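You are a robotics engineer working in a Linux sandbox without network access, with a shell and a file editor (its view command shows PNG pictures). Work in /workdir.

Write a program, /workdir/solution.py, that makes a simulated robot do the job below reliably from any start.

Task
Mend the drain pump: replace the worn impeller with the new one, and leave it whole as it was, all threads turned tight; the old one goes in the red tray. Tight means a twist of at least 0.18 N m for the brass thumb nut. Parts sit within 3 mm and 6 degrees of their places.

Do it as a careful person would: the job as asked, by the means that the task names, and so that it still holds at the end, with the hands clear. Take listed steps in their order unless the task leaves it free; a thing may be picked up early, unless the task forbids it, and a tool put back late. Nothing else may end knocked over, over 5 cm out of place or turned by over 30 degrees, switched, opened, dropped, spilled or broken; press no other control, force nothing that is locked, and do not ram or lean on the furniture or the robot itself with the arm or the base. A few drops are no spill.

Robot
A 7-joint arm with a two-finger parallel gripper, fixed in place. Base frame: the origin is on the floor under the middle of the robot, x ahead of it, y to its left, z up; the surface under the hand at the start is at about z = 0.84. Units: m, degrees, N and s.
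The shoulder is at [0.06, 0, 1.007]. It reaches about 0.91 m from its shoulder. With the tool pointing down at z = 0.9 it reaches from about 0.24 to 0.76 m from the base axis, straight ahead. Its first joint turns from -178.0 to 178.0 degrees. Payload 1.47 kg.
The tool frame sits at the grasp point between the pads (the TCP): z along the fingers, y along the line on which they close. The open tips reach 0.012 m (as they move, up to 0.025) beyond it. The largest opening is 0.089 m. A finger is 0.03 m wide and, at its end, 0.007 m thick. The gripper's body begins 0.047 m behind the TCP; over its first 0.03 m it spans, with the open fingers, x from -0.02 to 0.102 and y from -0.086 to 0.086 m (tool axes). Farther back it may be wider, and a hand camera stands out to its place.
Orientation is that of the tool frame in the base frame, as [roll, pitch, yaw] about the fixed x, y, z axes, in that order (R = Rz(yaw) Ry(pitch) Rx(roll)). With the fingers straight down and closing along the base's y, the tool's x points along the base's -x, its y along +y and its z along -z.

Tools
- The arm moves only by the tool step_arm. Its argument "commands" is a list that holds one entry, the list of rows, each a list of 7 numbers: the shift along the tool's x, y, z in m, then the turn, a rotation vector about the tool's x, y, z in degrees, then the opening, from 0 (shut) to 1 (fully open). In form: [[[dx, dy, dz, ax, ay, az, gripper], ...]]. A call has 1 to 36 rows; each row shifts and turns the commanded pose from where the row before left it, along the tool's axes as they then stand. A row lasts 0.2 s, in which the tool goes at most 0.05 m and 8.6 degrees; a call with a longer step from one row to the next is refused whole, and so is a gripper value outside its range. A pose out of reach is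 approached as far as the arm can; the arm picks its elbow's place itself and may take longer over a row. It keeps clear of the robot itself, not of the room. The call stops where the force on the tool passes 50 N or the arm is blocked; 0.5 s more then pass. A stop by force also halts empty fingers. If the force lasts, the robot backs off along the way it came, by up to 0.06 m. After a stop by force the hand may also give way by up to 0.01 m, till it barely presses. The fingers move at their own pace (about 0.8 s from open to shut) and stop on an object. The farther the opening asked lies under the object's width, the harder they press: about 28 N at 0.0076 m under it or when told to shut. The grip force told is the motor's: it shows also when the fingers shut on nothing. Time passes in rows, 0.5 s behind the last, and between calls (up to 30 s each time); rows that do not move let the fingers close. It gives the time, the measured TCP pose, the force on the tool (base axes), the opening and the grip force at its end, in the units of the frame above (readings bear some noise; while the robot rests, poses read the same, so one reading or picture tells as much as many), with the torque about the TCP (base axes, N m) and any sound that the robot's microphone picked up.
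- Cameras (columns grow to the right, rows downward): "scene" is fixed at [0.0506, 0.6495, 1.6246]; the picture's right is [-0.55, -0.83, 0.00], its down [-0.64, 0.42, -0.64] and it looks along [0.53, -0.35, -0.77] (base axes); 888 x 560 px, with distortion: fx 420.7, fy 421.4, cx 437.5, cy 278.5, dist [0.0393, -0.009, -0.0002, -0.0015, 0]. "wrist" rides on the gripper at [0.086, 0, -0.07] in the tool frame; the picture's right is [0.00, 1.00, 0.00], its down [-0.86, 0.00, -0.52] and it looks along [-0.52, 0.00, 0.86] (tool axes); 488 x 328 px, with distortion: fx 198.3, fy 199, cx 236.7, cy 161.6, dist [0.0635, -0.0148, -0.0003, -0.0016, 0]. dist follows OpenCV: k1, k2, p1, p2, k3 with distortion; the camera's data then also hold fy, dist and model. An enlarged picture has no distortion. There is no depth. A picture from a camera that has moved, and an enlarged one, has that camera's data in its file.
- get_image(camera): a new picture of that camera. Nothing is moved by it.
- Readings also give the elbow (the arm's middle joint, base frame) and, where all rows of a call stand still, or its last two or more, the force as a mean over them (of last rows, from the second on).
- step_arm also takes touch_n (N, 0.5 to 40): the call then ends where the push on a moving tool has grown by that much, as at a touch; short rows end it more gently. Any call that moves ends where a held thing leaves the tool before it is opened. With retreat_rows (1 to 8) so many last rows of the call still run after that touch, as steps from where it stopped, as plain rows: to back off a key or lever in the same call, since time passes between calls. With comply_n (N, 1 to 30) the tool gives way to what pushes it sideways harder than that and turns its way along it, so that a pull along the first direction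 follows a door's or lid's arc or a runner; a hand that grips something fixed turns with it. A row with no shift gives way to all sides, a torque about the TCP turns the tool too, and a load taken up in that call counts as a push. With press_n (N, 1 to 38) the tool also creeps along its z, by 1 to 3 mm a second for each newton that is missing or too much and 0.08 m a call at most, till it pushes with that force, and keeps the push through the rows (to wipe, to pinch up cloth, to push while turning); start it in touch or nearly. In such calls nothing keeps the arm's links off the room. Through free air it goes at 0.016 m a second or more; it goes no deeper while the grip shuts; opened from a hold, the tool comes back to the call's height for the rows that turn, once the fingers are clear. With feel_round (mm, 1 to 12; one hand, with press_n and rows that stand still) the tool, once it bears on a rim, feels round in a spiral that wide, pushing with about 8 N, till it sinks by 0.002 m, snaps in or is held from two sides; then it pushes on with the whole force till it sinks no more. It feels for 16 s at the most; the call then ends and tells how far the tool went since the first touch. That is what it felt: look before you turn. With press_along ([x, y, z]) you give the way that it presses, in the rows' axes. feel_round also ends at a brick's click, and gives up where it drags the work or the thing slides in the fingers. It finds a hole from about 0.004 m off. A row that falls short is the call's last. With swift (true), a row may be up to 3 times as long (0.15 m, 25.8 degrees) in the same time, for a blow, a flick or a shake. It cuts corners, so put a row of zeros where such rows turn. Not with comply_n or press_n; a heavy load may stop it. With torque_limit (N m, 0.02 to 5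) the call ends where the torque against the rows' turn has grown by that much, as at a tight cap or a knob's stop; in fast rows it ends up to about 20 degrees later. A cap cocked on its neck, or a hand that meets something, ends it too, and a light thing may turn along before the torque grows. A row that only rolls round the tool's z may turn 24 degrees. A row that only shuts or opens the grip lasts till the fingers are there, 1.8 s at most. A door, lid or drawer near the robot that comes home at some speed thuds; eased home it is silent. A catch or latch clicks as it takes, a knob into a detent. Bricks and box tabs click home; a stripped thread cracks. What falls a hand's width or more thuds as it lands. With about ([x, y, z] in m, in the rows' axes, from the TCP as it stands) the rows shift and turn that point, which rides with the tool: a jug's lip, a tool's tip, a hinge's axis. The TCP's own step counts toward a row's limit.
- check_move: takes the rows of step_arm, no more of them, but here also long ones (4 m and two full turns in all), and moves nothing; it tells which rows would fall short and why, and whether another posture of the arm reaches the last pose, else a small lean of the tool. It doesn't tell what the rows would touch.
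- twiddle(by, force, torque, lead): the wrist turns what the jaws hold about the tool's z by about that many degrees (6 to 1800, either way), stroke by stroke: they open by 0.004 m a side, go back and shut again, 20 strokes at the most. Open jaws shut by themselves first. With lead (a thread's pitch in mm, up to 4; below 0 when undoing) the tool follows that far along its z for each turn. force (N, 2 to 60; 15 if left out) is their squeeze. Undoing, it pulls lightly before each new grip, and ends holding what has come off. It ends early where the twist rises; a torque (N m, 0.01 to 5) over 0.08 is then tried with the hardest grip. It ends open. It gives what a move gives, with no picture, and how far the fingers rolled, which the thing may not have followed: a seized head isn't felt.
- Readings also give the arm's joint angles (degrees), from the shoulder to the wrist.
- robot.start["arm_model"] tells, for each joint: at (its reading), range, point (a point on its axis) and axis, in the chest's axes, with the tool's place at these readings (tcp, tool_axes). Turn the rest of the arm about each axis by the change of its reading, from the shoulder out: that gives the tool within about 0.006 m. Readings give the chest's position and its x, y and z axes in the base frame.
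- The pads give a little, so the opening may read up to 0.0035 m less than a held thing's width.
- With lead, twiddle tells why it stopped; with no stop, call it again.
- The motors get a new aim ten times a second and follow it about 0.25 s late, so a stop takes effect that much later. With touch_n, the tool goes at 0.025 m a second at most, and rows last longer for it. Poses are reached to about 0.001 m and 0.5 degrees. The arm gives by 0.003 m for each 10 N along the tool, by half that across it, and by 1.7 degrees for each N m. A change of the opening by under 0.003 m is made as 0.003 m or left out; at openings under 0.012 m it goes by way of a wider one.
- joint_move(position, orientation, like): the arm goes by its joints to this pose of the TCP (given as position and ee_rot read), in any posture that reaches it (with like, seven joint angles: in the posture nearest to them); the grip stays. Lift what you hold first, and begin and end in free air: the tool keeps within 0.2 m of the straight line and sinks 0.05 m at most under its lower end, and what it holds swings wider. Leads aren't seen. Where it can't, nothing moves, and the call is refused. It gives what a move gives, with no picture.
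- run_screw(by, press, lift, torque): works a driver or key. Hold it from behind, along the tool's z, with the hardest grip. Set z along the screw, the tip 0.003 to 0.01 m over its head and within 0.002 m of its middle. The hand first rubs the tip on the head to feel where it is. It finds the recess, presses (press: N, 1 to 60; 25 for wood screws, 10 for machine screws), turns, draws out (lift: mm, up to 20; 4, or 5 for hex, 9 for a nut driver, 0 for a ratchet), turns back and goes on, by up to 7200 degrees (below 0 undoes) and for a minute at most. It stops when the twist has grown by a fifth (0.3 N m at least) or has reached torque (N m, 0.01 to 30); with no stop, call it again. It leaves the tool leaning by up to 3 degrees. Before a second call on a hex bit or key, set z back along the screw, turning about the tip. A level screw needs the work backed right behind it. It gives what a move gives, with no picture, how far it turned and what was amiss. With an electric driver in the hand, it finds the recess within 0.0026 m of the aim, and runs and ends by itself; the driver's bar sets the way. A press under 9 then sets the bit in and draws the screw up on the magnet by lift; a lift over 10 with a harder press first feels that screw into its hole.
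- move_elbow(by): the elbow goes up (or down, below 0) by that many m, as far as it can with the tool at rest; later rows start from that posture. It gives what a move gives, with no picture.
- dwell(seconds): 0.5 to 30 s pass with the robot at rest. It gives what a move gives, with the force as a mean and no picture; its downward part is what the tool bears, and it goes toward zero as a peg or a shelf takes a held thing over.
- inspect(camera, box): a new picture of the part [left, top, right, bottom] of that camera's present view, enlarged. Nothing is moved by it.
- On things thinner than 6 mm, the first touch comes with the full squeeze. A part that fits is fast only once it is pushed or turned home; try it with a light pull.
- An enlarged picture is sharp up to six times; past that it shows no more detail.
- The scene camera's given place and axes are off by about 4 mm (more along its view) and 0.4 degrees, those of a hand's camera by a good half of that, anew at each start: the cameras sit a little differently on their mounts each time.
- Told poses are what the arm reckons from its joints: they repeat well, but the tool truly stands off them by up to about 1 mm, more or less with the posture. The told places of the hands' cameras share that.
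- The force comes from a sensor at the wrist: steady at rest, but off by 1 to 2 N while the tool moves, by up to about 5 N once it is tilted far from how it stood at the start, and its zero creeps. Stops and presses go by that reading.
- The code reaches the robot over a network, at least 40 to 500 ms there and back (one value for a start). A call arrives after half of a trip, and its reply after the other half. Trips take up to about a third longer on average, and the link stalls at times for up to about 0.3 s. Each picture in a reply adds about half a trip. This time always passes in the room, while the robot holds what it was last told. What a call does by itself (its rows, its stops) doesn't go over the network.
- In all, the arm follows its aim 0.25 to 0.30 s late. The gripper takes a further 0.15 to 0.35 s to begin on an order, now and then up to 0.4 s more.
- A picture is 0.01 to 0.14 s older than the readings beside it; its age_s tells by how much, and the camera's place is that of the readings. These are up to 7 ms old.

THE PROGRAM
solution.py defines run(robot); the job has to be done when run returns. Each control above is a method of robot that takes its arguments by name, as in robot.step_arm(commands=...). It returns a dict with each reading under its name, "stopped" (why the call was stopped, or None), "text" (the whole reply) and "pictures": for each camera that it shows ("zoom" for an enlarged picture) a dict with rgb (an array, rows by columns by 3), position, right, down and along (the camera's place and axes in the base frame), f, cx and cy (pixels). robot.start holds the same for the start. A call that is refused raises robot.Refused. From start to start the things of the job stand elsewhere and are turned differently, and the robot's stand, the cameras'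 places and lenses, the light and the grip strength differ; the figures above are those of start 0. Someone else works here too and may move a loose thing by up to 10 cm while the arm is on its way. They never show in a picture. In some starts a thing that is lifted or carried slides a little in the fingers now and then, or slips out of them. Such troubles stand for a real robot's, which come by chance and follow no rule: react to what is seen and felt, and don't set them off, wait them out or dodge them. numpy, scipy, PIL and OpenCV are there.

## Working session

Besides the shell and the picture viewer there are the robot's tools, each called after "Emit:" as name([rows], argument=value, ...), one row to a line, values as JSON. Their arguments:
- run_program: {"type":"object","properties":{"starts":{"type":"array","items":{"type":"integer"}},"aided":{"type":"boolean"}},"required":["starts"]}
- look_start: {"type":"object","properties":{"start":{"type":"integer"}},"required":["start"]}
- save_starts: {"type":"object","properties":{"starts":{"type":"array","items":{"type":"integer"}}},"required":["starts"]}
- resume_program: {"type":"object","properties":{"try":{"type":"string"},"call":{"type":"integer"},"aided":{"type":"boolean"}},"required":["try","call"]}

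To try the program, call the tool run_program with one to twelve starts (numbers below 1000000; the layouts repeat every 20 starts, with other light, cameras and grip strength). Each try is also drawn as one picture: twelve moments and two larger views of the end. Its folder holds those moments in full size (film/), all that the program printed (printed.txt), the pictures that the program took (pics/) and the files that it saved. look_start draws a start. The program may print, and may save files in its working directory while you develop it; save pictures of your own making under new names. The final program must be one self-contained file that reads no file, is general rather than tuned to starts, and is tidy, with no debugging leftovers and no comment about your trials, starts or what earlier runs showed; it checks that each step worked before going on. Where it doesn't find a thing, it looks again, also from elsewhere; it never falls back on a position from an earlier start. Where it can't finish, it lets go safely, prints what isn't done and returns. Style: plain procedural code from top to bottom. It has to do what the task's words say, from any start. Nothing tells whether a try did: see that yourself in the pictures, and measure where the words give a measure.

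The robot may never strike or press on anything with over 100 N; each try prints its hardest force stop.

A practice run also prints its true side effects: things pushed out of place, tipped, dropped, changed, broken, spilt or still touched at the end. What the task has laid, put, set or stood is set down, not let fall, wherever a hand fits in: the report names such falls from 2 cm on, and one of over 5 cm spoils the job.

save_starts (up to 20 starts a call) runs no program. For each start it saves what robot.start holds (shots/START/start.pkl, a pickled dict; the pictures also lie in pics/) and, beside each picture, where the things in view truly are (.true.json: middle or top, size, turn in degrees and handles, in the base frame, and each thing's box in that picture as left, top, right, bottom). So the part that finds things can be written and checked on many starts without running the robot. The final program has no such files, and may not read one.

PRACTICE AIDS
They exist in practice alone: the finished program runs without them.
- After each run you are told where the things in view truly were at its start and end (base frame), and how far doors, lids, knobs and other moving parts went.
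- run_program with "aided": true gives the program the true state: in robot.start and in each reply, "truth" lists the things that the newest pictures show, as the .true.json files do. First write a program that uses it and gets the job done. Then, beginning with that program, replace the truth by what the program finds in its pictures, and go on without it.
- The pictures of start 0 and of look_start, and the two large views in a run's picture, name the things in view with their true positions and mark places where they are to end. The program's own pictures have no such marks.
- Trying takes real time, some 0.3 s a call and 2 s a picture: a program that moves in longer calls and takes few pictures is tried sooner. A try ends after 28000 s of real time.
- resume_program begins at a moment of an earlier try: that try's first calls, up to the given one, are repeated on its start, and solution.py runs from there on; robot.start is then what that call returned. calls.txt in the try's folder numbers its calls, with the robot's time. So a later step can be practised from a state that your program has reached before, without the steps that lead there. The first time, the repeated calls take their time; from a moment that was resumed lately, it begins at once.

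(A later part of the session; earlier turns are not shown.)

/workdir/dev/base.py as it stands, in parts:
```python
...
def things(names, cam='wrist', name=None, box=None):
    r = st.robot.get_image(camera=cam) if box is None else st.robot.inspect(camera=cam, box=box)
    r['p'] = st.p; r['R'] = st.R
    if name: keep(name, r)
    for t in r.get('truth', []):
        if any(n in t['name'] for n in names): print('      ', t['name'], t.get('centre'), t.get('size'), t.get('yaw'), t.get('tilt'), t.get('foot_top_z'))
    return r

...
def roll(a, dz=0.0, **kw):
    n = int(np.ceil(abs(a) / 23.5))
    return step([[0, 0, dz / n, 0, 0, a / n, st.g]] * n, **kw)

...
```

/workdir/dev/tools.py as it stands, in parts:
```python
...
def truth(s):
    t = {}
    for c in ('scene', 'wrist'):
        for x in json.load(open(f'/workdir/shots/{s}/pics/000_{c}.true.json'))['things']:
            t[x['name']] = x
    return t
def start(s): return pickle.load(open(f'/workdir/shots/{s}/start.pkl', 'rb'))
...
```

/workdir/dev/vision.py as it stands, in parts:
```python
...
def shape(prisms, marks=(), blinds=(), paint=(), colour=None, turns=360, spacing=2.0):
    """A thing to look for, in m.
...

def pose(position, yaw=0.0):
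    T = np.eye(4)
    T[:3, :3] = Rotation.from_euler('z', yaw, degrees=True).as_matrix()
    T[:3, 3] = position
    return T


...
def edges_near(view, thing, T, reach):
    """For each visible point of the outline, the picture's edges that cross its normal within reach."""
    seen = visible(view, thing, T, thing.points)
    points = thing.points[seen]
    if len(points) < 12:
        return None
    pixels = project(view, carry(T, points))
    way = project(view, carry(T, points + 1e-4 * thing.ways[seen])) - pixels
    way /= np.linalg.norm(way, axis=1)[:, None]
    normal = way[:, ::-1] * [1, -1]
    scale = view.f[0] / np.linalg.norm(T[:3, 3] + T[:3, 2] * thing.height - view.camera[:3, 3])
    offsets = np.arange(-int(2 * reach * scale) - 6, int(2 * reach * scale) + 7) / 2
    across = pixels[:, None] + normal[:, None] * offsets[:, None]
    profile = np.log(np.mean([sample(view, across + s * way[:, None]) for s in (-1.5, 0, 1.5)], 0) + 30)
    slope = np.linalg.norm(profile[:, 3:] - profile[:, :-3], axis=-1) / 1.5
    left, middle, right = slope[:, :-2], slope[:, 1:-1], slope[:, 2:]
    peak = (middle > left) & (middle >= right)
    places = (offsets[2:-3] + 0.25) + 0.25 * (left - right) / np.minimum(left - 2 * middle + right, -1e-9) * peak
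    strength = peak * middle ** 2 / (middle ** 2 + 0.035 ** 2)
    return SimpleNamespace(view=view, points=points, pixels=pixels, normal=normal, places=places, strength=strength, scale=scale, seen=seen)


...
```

```bash
cd /workdir/dev; mkdir -p old; cp vision.py models.py old/; cat > p0_head.py <<'E'
"""Mends the drain pump: takes it apart, swaps the impeller, puts it together and tightens both nuts.

Lengths are in m and angles in degrees, except in the shapes' drawings, which are in mm.
Poses are 4 x 4 matrices. A part's own frame stands at the middle of its foot, with y along the studs.
"""
from types import SimpleNamespace

import cv2
import numpy as np
from scipy.spatial.transform import Rotation


class Trouble(Exception):
    """A step did not work out; it may be tried again."""


# ---------------------------------------------------------------- poses

def pose(position=(0, 0, 0), yaw=0.0):
    T = np.eye(4)
    T[:3, :3] = Rotation.from_euler('z', yaw, degrees=True).as_matrix()
    T[:3, 3] = position
    return T


def nudged(T, by):
    """T shifted (m) and turned (rad) along its own axes."""
    D = pose(by[:3])
    D[:3, :3] = Rotation.from_rotvec(by[3:]).as_matrix()
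    return T @ D


def between(A, B):
    """The shift (m) and turn (rad) along A's axes that lead to B."""
    D = np.linalg.inv(A) @ B
    return np.r_[D[:3, 3], Rotation.from_matrix(D[:3, :3]).as_rotvec()]


def raised(T, height):
    return pose([0, 0, height]) @ T


def carry(T, points):
    return np.asarray(points, float) @ T[:3, :3].T + T[:3, 3]


def yaw_of(T):
    return np.degrees(np.arctan2(-T[0, 1], T[1, 1]))


def lean_of(T):
    return np.degrees(np.arccos(min(1.0, abs(T[2, 2]))))


def bearing(T):
    return np.degrees(np.arctan2(T[1, 3], T[0, 3]))


def apart(A, B):
    return np.linalg.norm(A[:2, 3] - B[:2, 3])


def wrap(angle, period=360.0):
    return (angle + period / 2) % period - period / 2


E
cat > p1_shapes.py <<'E'
# ---------------------------------------------------------------- shapes

def disc(r, x=0.0, y=0.0):
    return [(x, y, r)]


def slab(dx, dy, r=0.05, x=0.0, y=0.0):
    return [(x + i * (dx / 2 - r), y + j * (dy / 2 - r), r) for i in (-1, 1) for j in (-1, 1)]


def flange(r_middle, r_end):
    return disc(r_middle) + disc(r_end, 0, -48) + disc(r_end, 0, 48)


def hull(discs):
    """The corners of the convex hull of some discs, the first one repeated at the end."""
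    angles = np.arange(180) * np.pi / 90
    cloud = np.vstack([np.c_[x + r * np.cos(angles), y + r * np.sin(angles)] for x, y, r in discs])
    ring = cloud[cv2.convexHull(cloud.astype(np.float32), returnPoints=False)[:, 0]]
    return np.vstack([ring, ring[:1]])


def outline(discs, z, spacing):
    """Evenly spaced points round a hull (m), with their tangents."""
    ring = hull(discs)
    run = np.r_[0, np.cumsum(np.linalg.norm(np.diff(ring, axis=0), axis=1))]
    n = 4 * max(5, int(run[-1] / spacing / 4))
    at = (np.arange(n) + 0.5) * run[-1] / n
    ahead, behind = [np.c_[np.interp((at + d) % run[-1], run, ring[:, 0]),
                           np.interp((at + d) % run[-1], run, ring[:, 1]), np.full(n, z)] for d in (0.2, -0.2)]
    way = ahead - behind
    return (ahead + behind) / 2000, way / np.linalg.norm(way, axis=1)[:, None]


def solid_of(discs, low, high):
    """A prism as half-spaces, rows of an outward normal and its distance (m); the foot comes last."""
    ring = cv2.approxPolyDP(hull(discs)[:-1].astype(np.float32), 0.06, True)[:, 0].astype(float)
    normals = (np.roll(ring, -1, 0) - ring)[:, ::-1] * [1, -1]
    normals /= np.linalg.norm(normals, axis=1)[:, None]
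    sides = np.c_[normals, np.zeros(len(ring)), (normals * ring).sum(1) / 1000]
    return np.vstack([sides, [0, 0, 1, high / 1000], [0, 0, -1, -low / 1000]])


def carry_solid(T, solid):
    normals = solid[:, :3] @ T[:3, :3].T
    return np.c_[normals, solid[:, 3] + normals @ T[:3, 3]]


def outside(solid, points):
    """About how far each point lies outside a solid."""
    return (points @ solid[:, :3].T - solid[:, 3]).max(1)


def hides(solid, points, eye):
    """Whether a solid stands between each point and the eye."""
    room = solid[:, 3] - 0.0001 - points @ solid[:, :3].T
    rate = (eye - points) @ solid[:, :3].T + 1e-12
    share = room / rate
    return np.where(rate < 0, share, 0).max(1) < np.where(rate > 0, share, 1).min(1)


def shape_of(points, ways, solids, skin, colour, period):
    return SimpleNamespace(points=points, ways=ways, solids=solids, skin=skin, colour=colour, period=period,
                           radius=np.linalg.norm(np.vstack([points, skin])[:, :2], axis=1).max())


def drawing(prisms=(), marks=(), blinds=(), paint=(), colour=None, period=360, spacing=2.0):
    """A thing to look for; it looks the same after a turn by period (0: after any turn).

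    prisms (discs, foot, top) give edges and hide what is behind them; marks (discs, z) only give
    edges; blinds only hide; paint (discs, z) are loops that lie on the thing's colour."""
    solids = [solid_of(*prism) for prism in [*prisms, *blinds]]
    edges = [np.hstack(outline(discs, z, spacing)) for discs, z in marks]
    for discs, low, high in prisms:
        for z, inward in ((high, -0.0005), (low, 0.0005)):
            loop = np.hstack(outline(discs, z, spacing))
            edges.append(loop[np.all([outside(s, loop[:, :3] + [0, 0, inward]) > -0.0002 for s in solids], 0)])
    edges = np.vstack(edges)
    skin = np.vstack([outline(discs, z, 4 * spacing)[0] for discs, z in paint])
    return shape_of(edges[:, :3], edges[:, 3:], solids, skin, colour, period)


def assembly(pieces):
    """Shapes at their poses as one shape, with the first one's colour and period."""
    first = pieces[0][0]
    return shape_of(np.vstack([carry(T, shape.points) for shape, T in pieces]),
                    np.vstack([shape.ways @ T[:3, :3].T for shape, T in pieces]),
                    [carry_solid(T, solid) for shape, T in pieces for solid in shape.solids],
                    first.skin, first.colour, first.period)


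# Colours are ranges of log(red / green) and of log(blue / green).
BLUE, SLATE = (-1.3, -0.1, 0.12, 1.0), (-0.45, -0.02, 0.0, 0.4)
CREAM, GREY = (-0.03, 0.14, -0.26, 0.02), (-0.08, 0.12, -0.2, 0.08)
BRASS, YELLOW = (0.0, 0.7, -2.5, -0.2), (0.0, 0.35, -2.5, -0.55)
RED, BROWN = (0.6, 2.5, -0.7, 0.4), (0.25, 0.75, -0.8, -0.2)

STUD_HOLES = [disc(3.6, 0, -48), disc(3.6, 0, 48)]
NUT = drawing([(disc(13.25), 10, 20)], [(disc(3.5), 20)], [(disc(8), 0, 10)],
              [(disc(6), 20), (disc(11), 20)], BRASS, 0, 1.2)
COVER = drawing([(flange(27, 10.5), 0, 6)], [(hole, 6) for hole in STUD_HOLES] + [(disc(8), 26)],
                [(disc(11.3), 6, 25.5)], [(flange(23, 7.5), 6)], BLUE, 180)
PLATE = drawing([(flange(29, 12), 0, 6)], [(hole, 6) for hole in STUD_HOLES + [disc(9.3)]], [],
                [(flange(25, 8), 6), (disc(14), 6)], CREAM, 180)
CHAMBER = drawing([(disc(28), 0, 27), (disc(8, 0, -48), 0, 27), (disc(8, 0, 48), 0, 27)],
                  [(hole, 27) for hole in STUD_HOLES + [disc(21)]],
                  [(slab(6, 84), 0, 27), (slab(15, 50, 1, 20, -36), 6, 20)],
                  [(disc(24.5), 27), (slab(2, 30, 1, 20, -44), 20), (slab(8, 30, 1, 20, -44), 20)], GREY, 360)
CAP = drawing([(disc(7.9), 0.4, 10.8)], [], [], [(disc(3), 10.8), (disc(6), 10.8)], YELLOW, 0, 1.0)
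IMPELLER = [(disc(18), 0, 3), (disc(9), 3, 16), (slab(36, 3), 3, 15), (slab(3, 36), 3, 15)]
NEW, WORN = [drawing(IMPELLER, [(slab(8.5, 8.5), 16)], [], [(disc(7.3), 16), (disc(14), 3)], colour, period, 1.0)
             for colour, period in ((GREY, 90), (BROWN, 90))]
TRAY = drawing([], [(slab(100, 120, 10), 25), (slab(93, 113, 7), 25)], [],
               [(slab(70, 90, 5), 4), (slab(45, 60, 5), 4)], RED, 180, 4.0)
MOTOR = drawing([(slab(120, 170, 3), 0, 10), (flange(29, 12), 78, 84)], [(disc(21), 84)],
                [(slab(56, 84), 10, 50), (slab(30, 44, 2, -30, 0), 15, 48), (disc(24), 50, 78),
                 (disc(3, 0, -48), 84, 129), (disc(3, 0, 48), 84, 129)],
                [(slab(108, 158, 3), 10)], SLATE, 180, 2.5)

# How far a pose may be off its guess, in shift (m) and turn (rad).
LEVEL = [0.004, 0.004, 0.0002, 0.001, 0.001, 0.08]
UPRIGHT = [0.004, 0.004, 0.004, 0.001, 0.001, 0.08]
FREE = [0.004, 0.004, 0.004, 0.05, 0.05, 0.08]


E
cat > p2_vision.py <<'E'
# ---------------------------------------------------------------- pictures

def view_of(picture, error=np.zeros(6), screens=()):
    """A picture with its camera; error is how the camera sits off its told pose, screens hide things."""
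    told = np.eye(4)
    told[:3] = np.c_[picture['right'], picture['down'], picture['along'], picture['position']]
    told[:3, :3] = Rotation.from_matrix(told[:3, :3]).as_matrix()
    dist = picture.get('dist')
    return SimpleNamespace(rgb=cv2.GaussianBlur(picture['rgb'].astype(np.float32), (0, 0), 0.8),
                           told=told, camera=nudged(told, error), screens=list(screens),
                           f=np.array([picture['f'], picture.get('fy', picture['f'])]),
                           centre=np.array([picture['cx'], picture['cy']]),
                           dist=np.zeros(5) if dist is None else dist)


def project(view, points, camera=None):
    local = carry(np.linalg.inv(view.camera if camera is None else camera), points)
    x, y = [np.clip(local[..., k] / np.maximum(local[..., 2], 1e-3), -1.8, 1.8) for k in (0, 1)]
    k1, k2, p1, p2, k3 = view.dist
    r2 = x * x + y * y
    gain = 1 + r2 * (k1 + r2 * (k2 + r2 * k3))
    return np.stack([x * gain + 2 * p1 * x * y + p2 * (r2 + 2 * x * x),
                     y * gain + 2 * p2 * x * y + p1 * (r2 + 2 * y * y)], -1) * view.f + view.centre


def sample(view, pixels):
    pixels = pixels.astype(np.float32)
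    return cv2.remap(view.rgb, pixels[..., 0], pixels[..., 1], cv2.INTER_LINEAR, borderMode=cv2.BORDER_REPLICATE)


def framed(view, pixels):
    return np.all((pixels > 3) & (pixels < np.array(view.rgb.shape[1::-1]) - 4), -1)


def unhidden(solids, points, eye):
    seen = np.ones(len(points), bool)
    for solid in solids:
        seen[seen] = ~hides(solid, points[seen], eye)
    return seen


def visible(view, shape, T, points):
    """Which of a shape's points are in the picture, hidden neither by the shape nor by a screen."""
    points = carry(T, points)
    solids = [carry_solid(T, solid) for solid in shape.solids] + view.screens
    return framed(view, project(view, points)) & unhidden(solids, points, view.camera[:3, 3])


def tint(rgb, colour):
    """1 where a pixel has the colour, fading to 0 beside it."""
    level = np.log(rgb + 4)
    red, blue = level[..., 0] - level[..., 1], level[..., 2] - level[..., 1]
    miss = np.max([colour[0] - red, red - colour[1], colour[2] - blue, blue - colour[3]], 0)
    return np.clip(1 - miss / 0.08, 0, 1) * (rgb.max(-1) > 25)


def painted(view, shape, T):
    """The share of a shape's visible skin that has its colour."""
    skin = shape.skin[visible(view, shape, T, shape.skin)]
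    return tint(sample(view, project(view, carry(T, skin))[None]), shape.colour).mean() if len(skin) else 0.0


def plan_view(view, centre, half, cell):
    """The picture laid flat at the centre's height: rows run along y, columns along x."""
    span = np.arange(-half, half + 1) * cell
    x, y = np.meshgrid(centre[0] + span, centre[1] + span)
    pixels = project(view, np.stack([x, y, np.full_like(x, centre[2])], -1))
    return sample(view, pixels), framed(view, pixels)


def gradients(rgb):
    return [cv2.Sobel(np.log(rgb + 30), cv2.CV_32F, k, 1 - k) / 8 for k in (1, 0)]


def search(view, shape, guess, reach, swing=180.0, count=1):
    """The likeliest level poses of a shape within reach (m) and swing (degrees) of a guess."""
    cell = max(0.0007, shape.radius / 55, reach / 200)
    n, rim = int(reach / cell) + 1, int(shape.radius / cell) + 2
    if reach > 0.03 or swing > 30:
        seen = np.flatnonzero(unhidden(shape.solids, shape.points * [0.98, 0.98, 1], np.array([0, 0, 5.0])))
    else:
        seen = np.flatnonzero(visible(view, shape, guess, shape.points))
    seen = seen[::max(1, len(seen) // 130)]
    points, ways = shape.points[seen], shape.ways[seen]
    edges, paint = {}, {}
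    for z in np.unique(points[:, 2]):
        rgb, valid = plan_view(view, guess[:3, 3] + [0, 0, z], n + rim, cell)
        dx, dy = gradients(rgb)
        field = np.stack([(dx * dx - dy * dy).sum(-1), 2 * (dx * dy).sum(-1)], -1)
        field *= (valid / (np.linalg.norm(field, axis=-1) + 0.025 ** 2))[..., None]
        edges[z] = cv2.split(cv2.GaussianBlur(field, (0, 0), 0.8))
    for z in np.unique(shape.skin[:, 2]):
        rgb, valid = plan_view(view, guess[:3, 3] + [0, 0, z], n + rim, cell)
        paint[z] = (tint(rgb, shape.colour) * valid).astype(np.float32)

    def window(layer, x, y):
        i, j = rim + round(y / cell), rim + round(x / cell)
        return layer[i:i + 2 * n + 1, j:j + 2 * n + 1]

    swing = min(swing, shape.period / 2)
    best, best_yaw = np.full((2 * n + 1,) * 2, -1.0, np.float32), np.zeros((2 * n + 1,) * 2)
    for yaw in yaw_of(guess) + np.linspace(-swing, swing, 2 * int(swing / np.degrees(2 * cell / shape.radius)) + 1):
        turn, score = pose(yaw=yaw), np.zeros_like(best)
        for (x, y, _), z, (a, b, _) in zip(carry(turn, points), points[:, 2], carry(turn, ways)):
            for layer, weight in zip(edges[z], (b * b - a * a, -2 * a * b)):
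                score += window(layer, x, y) * np.float32(weight / len(points))
        for (x, y, _), z in zip(carry(turn, shape.skin), shape.skin[:, 2]):
            score += window(paint[z], x, y) * np.float32(0.5 / len(shape.skin))
        best_yaw[score > best] = yaw
        best = np.maximum(best, score)
    found = []
    for _ in range(count):
        i, j = np.unravel_index(best.argmax(), best.shape)
        found.append(pose(guess[:3, 3] + [(j - n) * cell, (i - n) * cell, 0], best_yaw[i, j]))
        best[max(0, i - 10):i + 11, max(0, j - 10):j + 11] = -1
    return found


def edges_near(view, shape, T, reach):
    """For each visible point of the outline, the picture's edges that cross its normal within reach."""
    seen = visible(view, shape, T, shape.points)
    points = shape.points[seen]
    if len(points) < 20:
        return None
    pixels = project(view, carry(T, points))
    way = project(view, carry(T, points + 1e-4 * shape.ways[seen])) - pixels
    way /= np.linalg.norm(way, axis=1)[:, None] + 1e-12
    normal = way[:, ::-1] * [1, -1]
    scale = view.f[0] / np.linalg.norm(carry(T, points.mean(0)) - view.camera[:3, 3])
    offsets = np.arange(-int(2 * reach * scale) - 6, int(2 * reach * scale) + 7) / 2
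    across = pixels[:, None] + normal[:, None] * offsets[:, None]
    profile = np.log(np.mean([sample(view, across + s * way[:, None]) for s in (-1.5, 0, 1.5)], 0) + 30)
    slope = np.linalg.norm(profile[:, 3:] - profile[:, :-3], axis=-1) / 1.5
    left, middle, right = slope[:, :-2], slope[:, 1:-1], slope[:, 2:]
    peak = (middle > left) & (middle >= right)
    places = offsets[2:-3] + 0.25 + 0.25 * (left - right) / np.minimum(left - 2 * middle + right, -1e-9) * peak
    return SimpleNamespace(view=view, points=points, pixels=pixels, normal=normal, scale=scale,
                           places=places, strength=peak * middle ** 2 / (middle ** 2 + 0.035 ** 2))


def fit(views, shape, T, freedom, reach=0.002, error=None):
    """Pulls a shape's outline onto the edges in some views, from up to reach (m) away.

    With error, the camera's error is fitted too. Gives the pose, the share of the outline
    that met an edge, and that error."""
    spread = np.r_[freedom, [] if error is None else [0.003] * 3 + [0.006] * 3]
    state = np.r_[np.zeros(6), [] if error is None else error]

    def misses(found, s):
        return [((project(e.view, carry(nudged(T, s[:6]), e.points), None if error is None else nudged(e.view.told, s[6:]))
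                  - e.pixels) * e.normal).sum(1) for e in found]

    for span in (reach, reach / 2, reach / 4, 0.0):
        if error is not None:
            for view in views:
                view.camera = nudged(view.told, state[6:])
        found = [edges_near(view, shape, nudged(T, state[:6]), 2 * span + 0.0005) for view in views]
        if any(e is None for e in found):
            return T, 0.0, error
        here = np.concatenate(misses(found, state))
        slopes = np.stack([(np.concatenate(misses(found, state + 1e-5 * unit)) - here) / 1e-5 for unit in np.eye(len(state))], 1)
        for _ in range(5):
            gaps, weights = [], []
            for e, at in zip(found, misses(found, state)):
                gap = e.places - at[:, None]
                pull = e.strength * np.exp(-0.5 * (gap / max(0.7, e.scale * max(0.6 * span, 0.00025))) ** 2)
                pick = np.arange(len(at)), pull.argmax(1)
                gaps.append(gap[pick])
                weights.append(pull[pick])
            weighted = slopes.T * np.concatenate(weights) / 4
            state = state + np.linalg.solve(weighted @ slopes + np.diag(spread ** -2.0),
                                            weighted @ np.concatenate(gaps) - state / spread ** 2)
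    return nudged(T, state[:6]), min(np.mean(w > 0.2) for w in weights), state[6:]


E
cat > vt.py <<'E'
import pickle, time, json
from tools import tile, save, start, truth
for f in ('p0_head','p1_shapes','p2_vision'): exec(open(f'/workdir/dev/{f}.py').read())
np.set_printoptions(precision=2, suppress=True, linewidth=170)
def draw(v, shape, T, k=1.5, im=None):
    if im is None: im = cv2.resize(np.clip(v.rgb,0,255).astype(np.uint8), None, fx=k, fy=k, interpolation=cv2.INTER_CUBIC)
    s = visible(v, shape, T, shape.points)
    for p in project(v, carry(T, shape.points[s])): cv2.circle(im, tuple(int(round(x*16)) for x in (p+0.5)*k-0.5), 12, (255,0,255), -1, cv2.LINE_AA, 4)
    return im
def pp(T): return '%s yaw %.2f lean %.2f' % (T[:3,3]*1000, yaw_of(T), lean_of(T))
WHOLE=assembly([(MOTOR,pose()),(CHAMBER,pose([0,0,.084])),(PLATE,pose([0,0,.111])),(COVER,pose([0,0,.117])),(NUT,pose([0,.048,.123])),(NUT,pose([0,-.048,.123]))])
E
cat > t4.py <<'E'
from vt import *
for s in range(20):
    v=view_of(start(s)['pictures']['scene']); t=truth(s)['drain pump motor']
    G=pose([*t['centre'][:2],.84],t['yaw']+90)
    t0=time.time()
    c=search(v,COVER,pose([0.5,0,.84+.117]),0.5,count=3)
    t1=time.time()
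    out=[]
    for T in c:
        T=search(v,WHOLE,raised(T,-.117),0.02,20)[0]
        T,q,_=fit([v],WHOLE,T,UPRIGHT,0.004)
        out.append('d %.0f yaw %.0f q %.2f p %.2f'%(apart(T,G)*1000,wrap(yaw_of(T)-yaw_of(G),180),q,painted(v,WHOLE,T)))
    print(s,out,'%.1f %.1f'%(t1-t0,time.time()-t1))
E
python t4.py
```

```text
0 ['d 458 yaw 31 q 0.52 p 0.23', 'd 302 yaw 61 q 0.48 p 0.00', 'd 441 yaw 38 q 0.43 p 0.26'] 1.0 0.4
1 ['d 486 yaw -43 q 0.44 p 0.46', 'd 13 yaw 1 q 0.92 p 1.00', 'd 486 yaw -16 q 0.36 p 0.59'] 1.0 0.4
2 ['d 451 yaw 40 q 0.42 p 0.52', 'd 402 yaw 34 q 0.43 p 0.42', 'd 436 yaw 33 q 0.49 p 0.51'] 1.0 0.4
3 ['d 10 yaw 0 q 0.94 p 0.96', 'd 430 yaw 4 q 0.29 p 0.20', 'd 523 yaw -24 q 0.38 p 0.61'] 1.0 0.4Traceback (most recent call last):
  File "/workdir/dev/t4.py", line 3, in <module>
    v=view_of(start(s)['pictures']['scene']); t=truth(s)['drain pump motor']
                                                ~~~~~~~~^^^^^^^^^^^^^^^^^^^^
KeyError: 'drain pump motor'
```

```bash
cd /workdir/dev; cat > t4.py <<'E'
from vt import *
import sys
for s in range(20):
    v=view_of(start(s)['pictures']['scene']); t=truth(s).get('blue pump cover')
    if t is None: print(s,'not in view'); continue
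    G=pose([*t['centre'][:2],.84],t['yaw']+90)
    t0=time.time()
    c=search(v,WHOLE,pose([0.5,0,.84]),0.42,count=3)
    t1=time.time()
    out=[]
    for T in c:
        T,q,_=fit([v],WHOLE,T,UPRIGHT,0.004)
        out.append('d %.0f yaw %.0f q %.2f p %.2f'%(apart(T,G)*1000,wrap(yaw_of(T)-yaw_of(G),180),q,painted(v,WHOLE,T)))
    print(s,out,'%.1f %.1f'%(t1-t0,time.time()-t1))
E
python t4.py
```

```text
0 ['d 14 yaw -0 q 0.88 p 0.98', 'd 33 yaw 3 q 0.41 p 0.65', 'd 23 yaw 8 q 0.45 p 0.59'] 1.7 0.2
1 ['d 14 yaw 1 q 0.92 p 1.00', 'd 12 yaw 0 q 0.66 p 0.71', 'd 526 yaw 1 q 0.20 p 0.87'] 1.8 0.2
2 ['d 12 yaw 0 q 0.92 p 0.98', 'd 485 yaw 0 q 0.31 p 0.91', 'd 484 yaw 1 q 0.25 p 0.82'] 1.8 0.2
3 ['d 10 yaw 0 q 0.94 p 0.96', 'd 13 yaw 6 q 0.50 p 0.53', 'd 38 yaw -15 q 0.43 p 0.70'] 1.7 0.2
4 ['d 7 yaw -0 q 0.89 p 1.00', 'd 504 yaw -1 q 0.35 p 0.61', 'd 526 yaw -3 q 0.38 p 0.61'] 1.7 0.1
5 ['d 3 yaw -0 q 0.95 p 1.00', 'd 40 yaw -0 q 0.51 p 0.61', 'd 28 yaw -0 q 0.43 p 0.77'] 1.7 0.2
6 ['d 1 yaw 0 q 0.93 p 1.00', 'd 483 yaw -0 q 0.32 p 0.97', 'd 598 yaw -0 q 0.40 p 0.95'] 1.8 0.2
7 ['d 6 yaw 1 q 0.88 p 0.98', 'd 19 yaw 8 q 0.45 p 0.69', 'd 708 yaw 23 q 0.61 p 0.43'] 1.8 0.2
8 ['d 1 yaw 0 q 0.87 p 0.97', 'd 26 yaw 7 q 0.42 p 0.59', 'd 26 yaw 7 q 0.45 p 0.57'] 1.8 0.2
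9 ['d 11 yaw 0 q 0.85 p 0.98', 'd 493 yaw -2 q 0.38 p 0.69', 'd 563 yaw 1 q 0.37 p 0.81'] 1.8 0.2
10 ['d 3 yaw 0 q 0.89 p 0.98', 'd 21 yaw 8 q 0.43 p 0.69', 'd 435 yaw -1 q 0.44 p 0.39'] 1.9 0.2
11 ['d 9 yaw -0 q 0.92 p 0.92', 'd 18 yaw -0 q 0.53 p 0.63', 'd 37 yaw 0 q 0.48 p 0.74'] 1.8 0.2
12 ['d 10 yaw 1 q 0.94 p 0.95', 'd 509 yaw 1 q 0.42 p 0.89', 'd 560 yaw 1 q 0.38 p 0.87'] 1.7 0.2
13 ['d 12 yaw -0 q 0.85 p 1.00', 'd 34 yaw 7 q 0.45 p 0.62', 'd 23 yaw 10 q 0.45 p 0.56'] 1.7 0.2
14 ['d 1 yaw -0 q 0.91 p 1.00', 'd 23 yaw 0 q 0.48 p 0.71', 'd 24 yaw 0 q 0.42 p 0.80'] 1.8 0.2
15 ['d 10 yaw 0 q 0.90 p 0.98', 'd 499 yaw -1 q 0.38 p 0.79', 'd 553 yaw 1 q 0.42 p 0.77'] 1.8 0.2
16 ['d 7 yaw -0 q 0.93 p 0.87', 'd 51 yaw 0 q 0.43 p 0.69', 'd 18 yaw 1 q 0.41 p 0.61'] 1.8 0.2
17 ['d 2 yaw -0 q 0.90 p 0.99', 'd 15 yaw 5 q 0.48 p 0.66', 'd 679 yaw 53 q 0.60 p 0.53'] 1.8 0.2
18 ['d 4 yaw 1 q 0.94 p 0.98', 'd 20 yaw 9 q 0.54 p 0.46', 'd 50 yaw -2 q 0.45 p 0.63'] 1.8 0.2
19 ['d 17 yaw 0 q 0.88 p 0.99', 'd 53 yaw 13 q 0.49 p 0.65', 'd 84 yaw 2 q 0.45 p 0.31'] 1.7 0.2
```

```bash
cd /workdir; python - <<'E'
import cv2,numpy as np
a=cv2.imread('runs/010_start0/old_a_zoom.png')[70:230,160:340]; b=cv2.imread('runs/009_start0/bare180_zoom.png')[70:230,160:340]; c=cv2.imread('runs/010_start0/old_c_zoom.png')[60:240,160:340][10:170]
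im=np.hstack([a,b,c]).astype(np.float32); im=255*(im/255)**0.6
cv2.imwrite('pics/t.png',cv2.resize(im,None,fx=2.6,fy=2.6,interpolation=cv2.INTER_CUBIC))
E
grep -h -i -A2 "twid\|tight" runs/012*/printed.txt runs/013*/printed.txt 2>/dev/null | cut -c1-420 | head -20; ls runs
```

```text
tight p [0.0, -50.3, 996.3] h 134.8 F [-0.6, -0.2, 0.4] T [-0.08, -0.02, 0.17] w 0.0259 []
tight p [0.0, -50.3, 996.3] h 130.8 F [-1.6, 0.0, 0.8] T [0.06, -0.19, 0.15] w 0.0259 []
tight p [-0.1, -50.3, 996.3] h 126.8 F [-0.5, 0.3, 0.4] T [-0.09, -0.03, 0.23] w 0.0259 []
tight p [-0.1, -50.3, 996.3] h 122.7 F [-0.9, 0.2, 0.1] T [-0.08, 0.02, 0.3] w 0.0265 []
tight p [-0.1, -50.3, 996.3] h 118.8 F [-0.5, -0.2, 0.4] T [-0.08, -0.06, 0.36] w 0.0265 []
tight p [-0.2, -50.2, 996.3] h 115.0 F [-1.2, 0.2, 0.8] T [-0.06, 0.02, 0.33] w 0.0265 []
tight p [-0.2, -50.1, 996.2] h 110.7 F [-3.9, 1.5, 0.9] T [-0.05, -0.07, 0.27] w 0.0268 []
tight p [-0.1, -50.5, 996.2] h 106.6 F [-0.7, 0.3, 0.5] T [-0.05, -0.11, 0.24] w 0.0268 []
tight p [-0.2, -50.2, 996.2] h 102.9 F [-1.3, 0.9, 0.8] T [-0.04, -0.12, 0.17] w 0.0268 []
tight p [-0.2, -50.0, 996.2] h 98.6 F [-2.8, 1.1, 0.9] T [-0.04, -0.03, 0.16] w 0.0268 []
tight p [-0.2, -50.1, 996.2] h 94.4 F [-1.0, 0.6, 0.8] T [-0.04, -0.08, 0.11] w 0.0268 []
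tight p [-0.2, -50.1, 996.2] h 90.3 F [-0.7, 0.5, 0.4] T [-0.1, 0.01, 0.09] w 0.0265 []
tight p [-0.2, -49.9, 996.1] h 86.6 F [-3.1, 1.1, 1.0] T [-0.05, -0.01, 0.28] w 0.0259 []
tight p [0.0, -49.8, 996.0] h 83.0 F [-2.9, 1.2, 0.7] T [-0.05, -0.02, 0.39] w 0.0265 []
       brass thumb nut [0.38, 0.02, 0.85] [0.027, 0.027, 0.02] 177.0 0 [0.84, 0.86]
       brass thumb nut [0.58, 0.12, 0.973] [0.027, 0.027, 0.02] -168.0 0 [0.963, 0.983]
002_start1
003_start0
004_start0
005_start0
006_start0
007_start0
008_start1
008_start13
008_start16
008_start5
009_start0
010_start0
011_start0
012_start0[ WARN:0@0.036] global loadsave.cpp:1063 imwrite_ Unsupported depth image for selected encoder is fallbacked to CV_8U.
```

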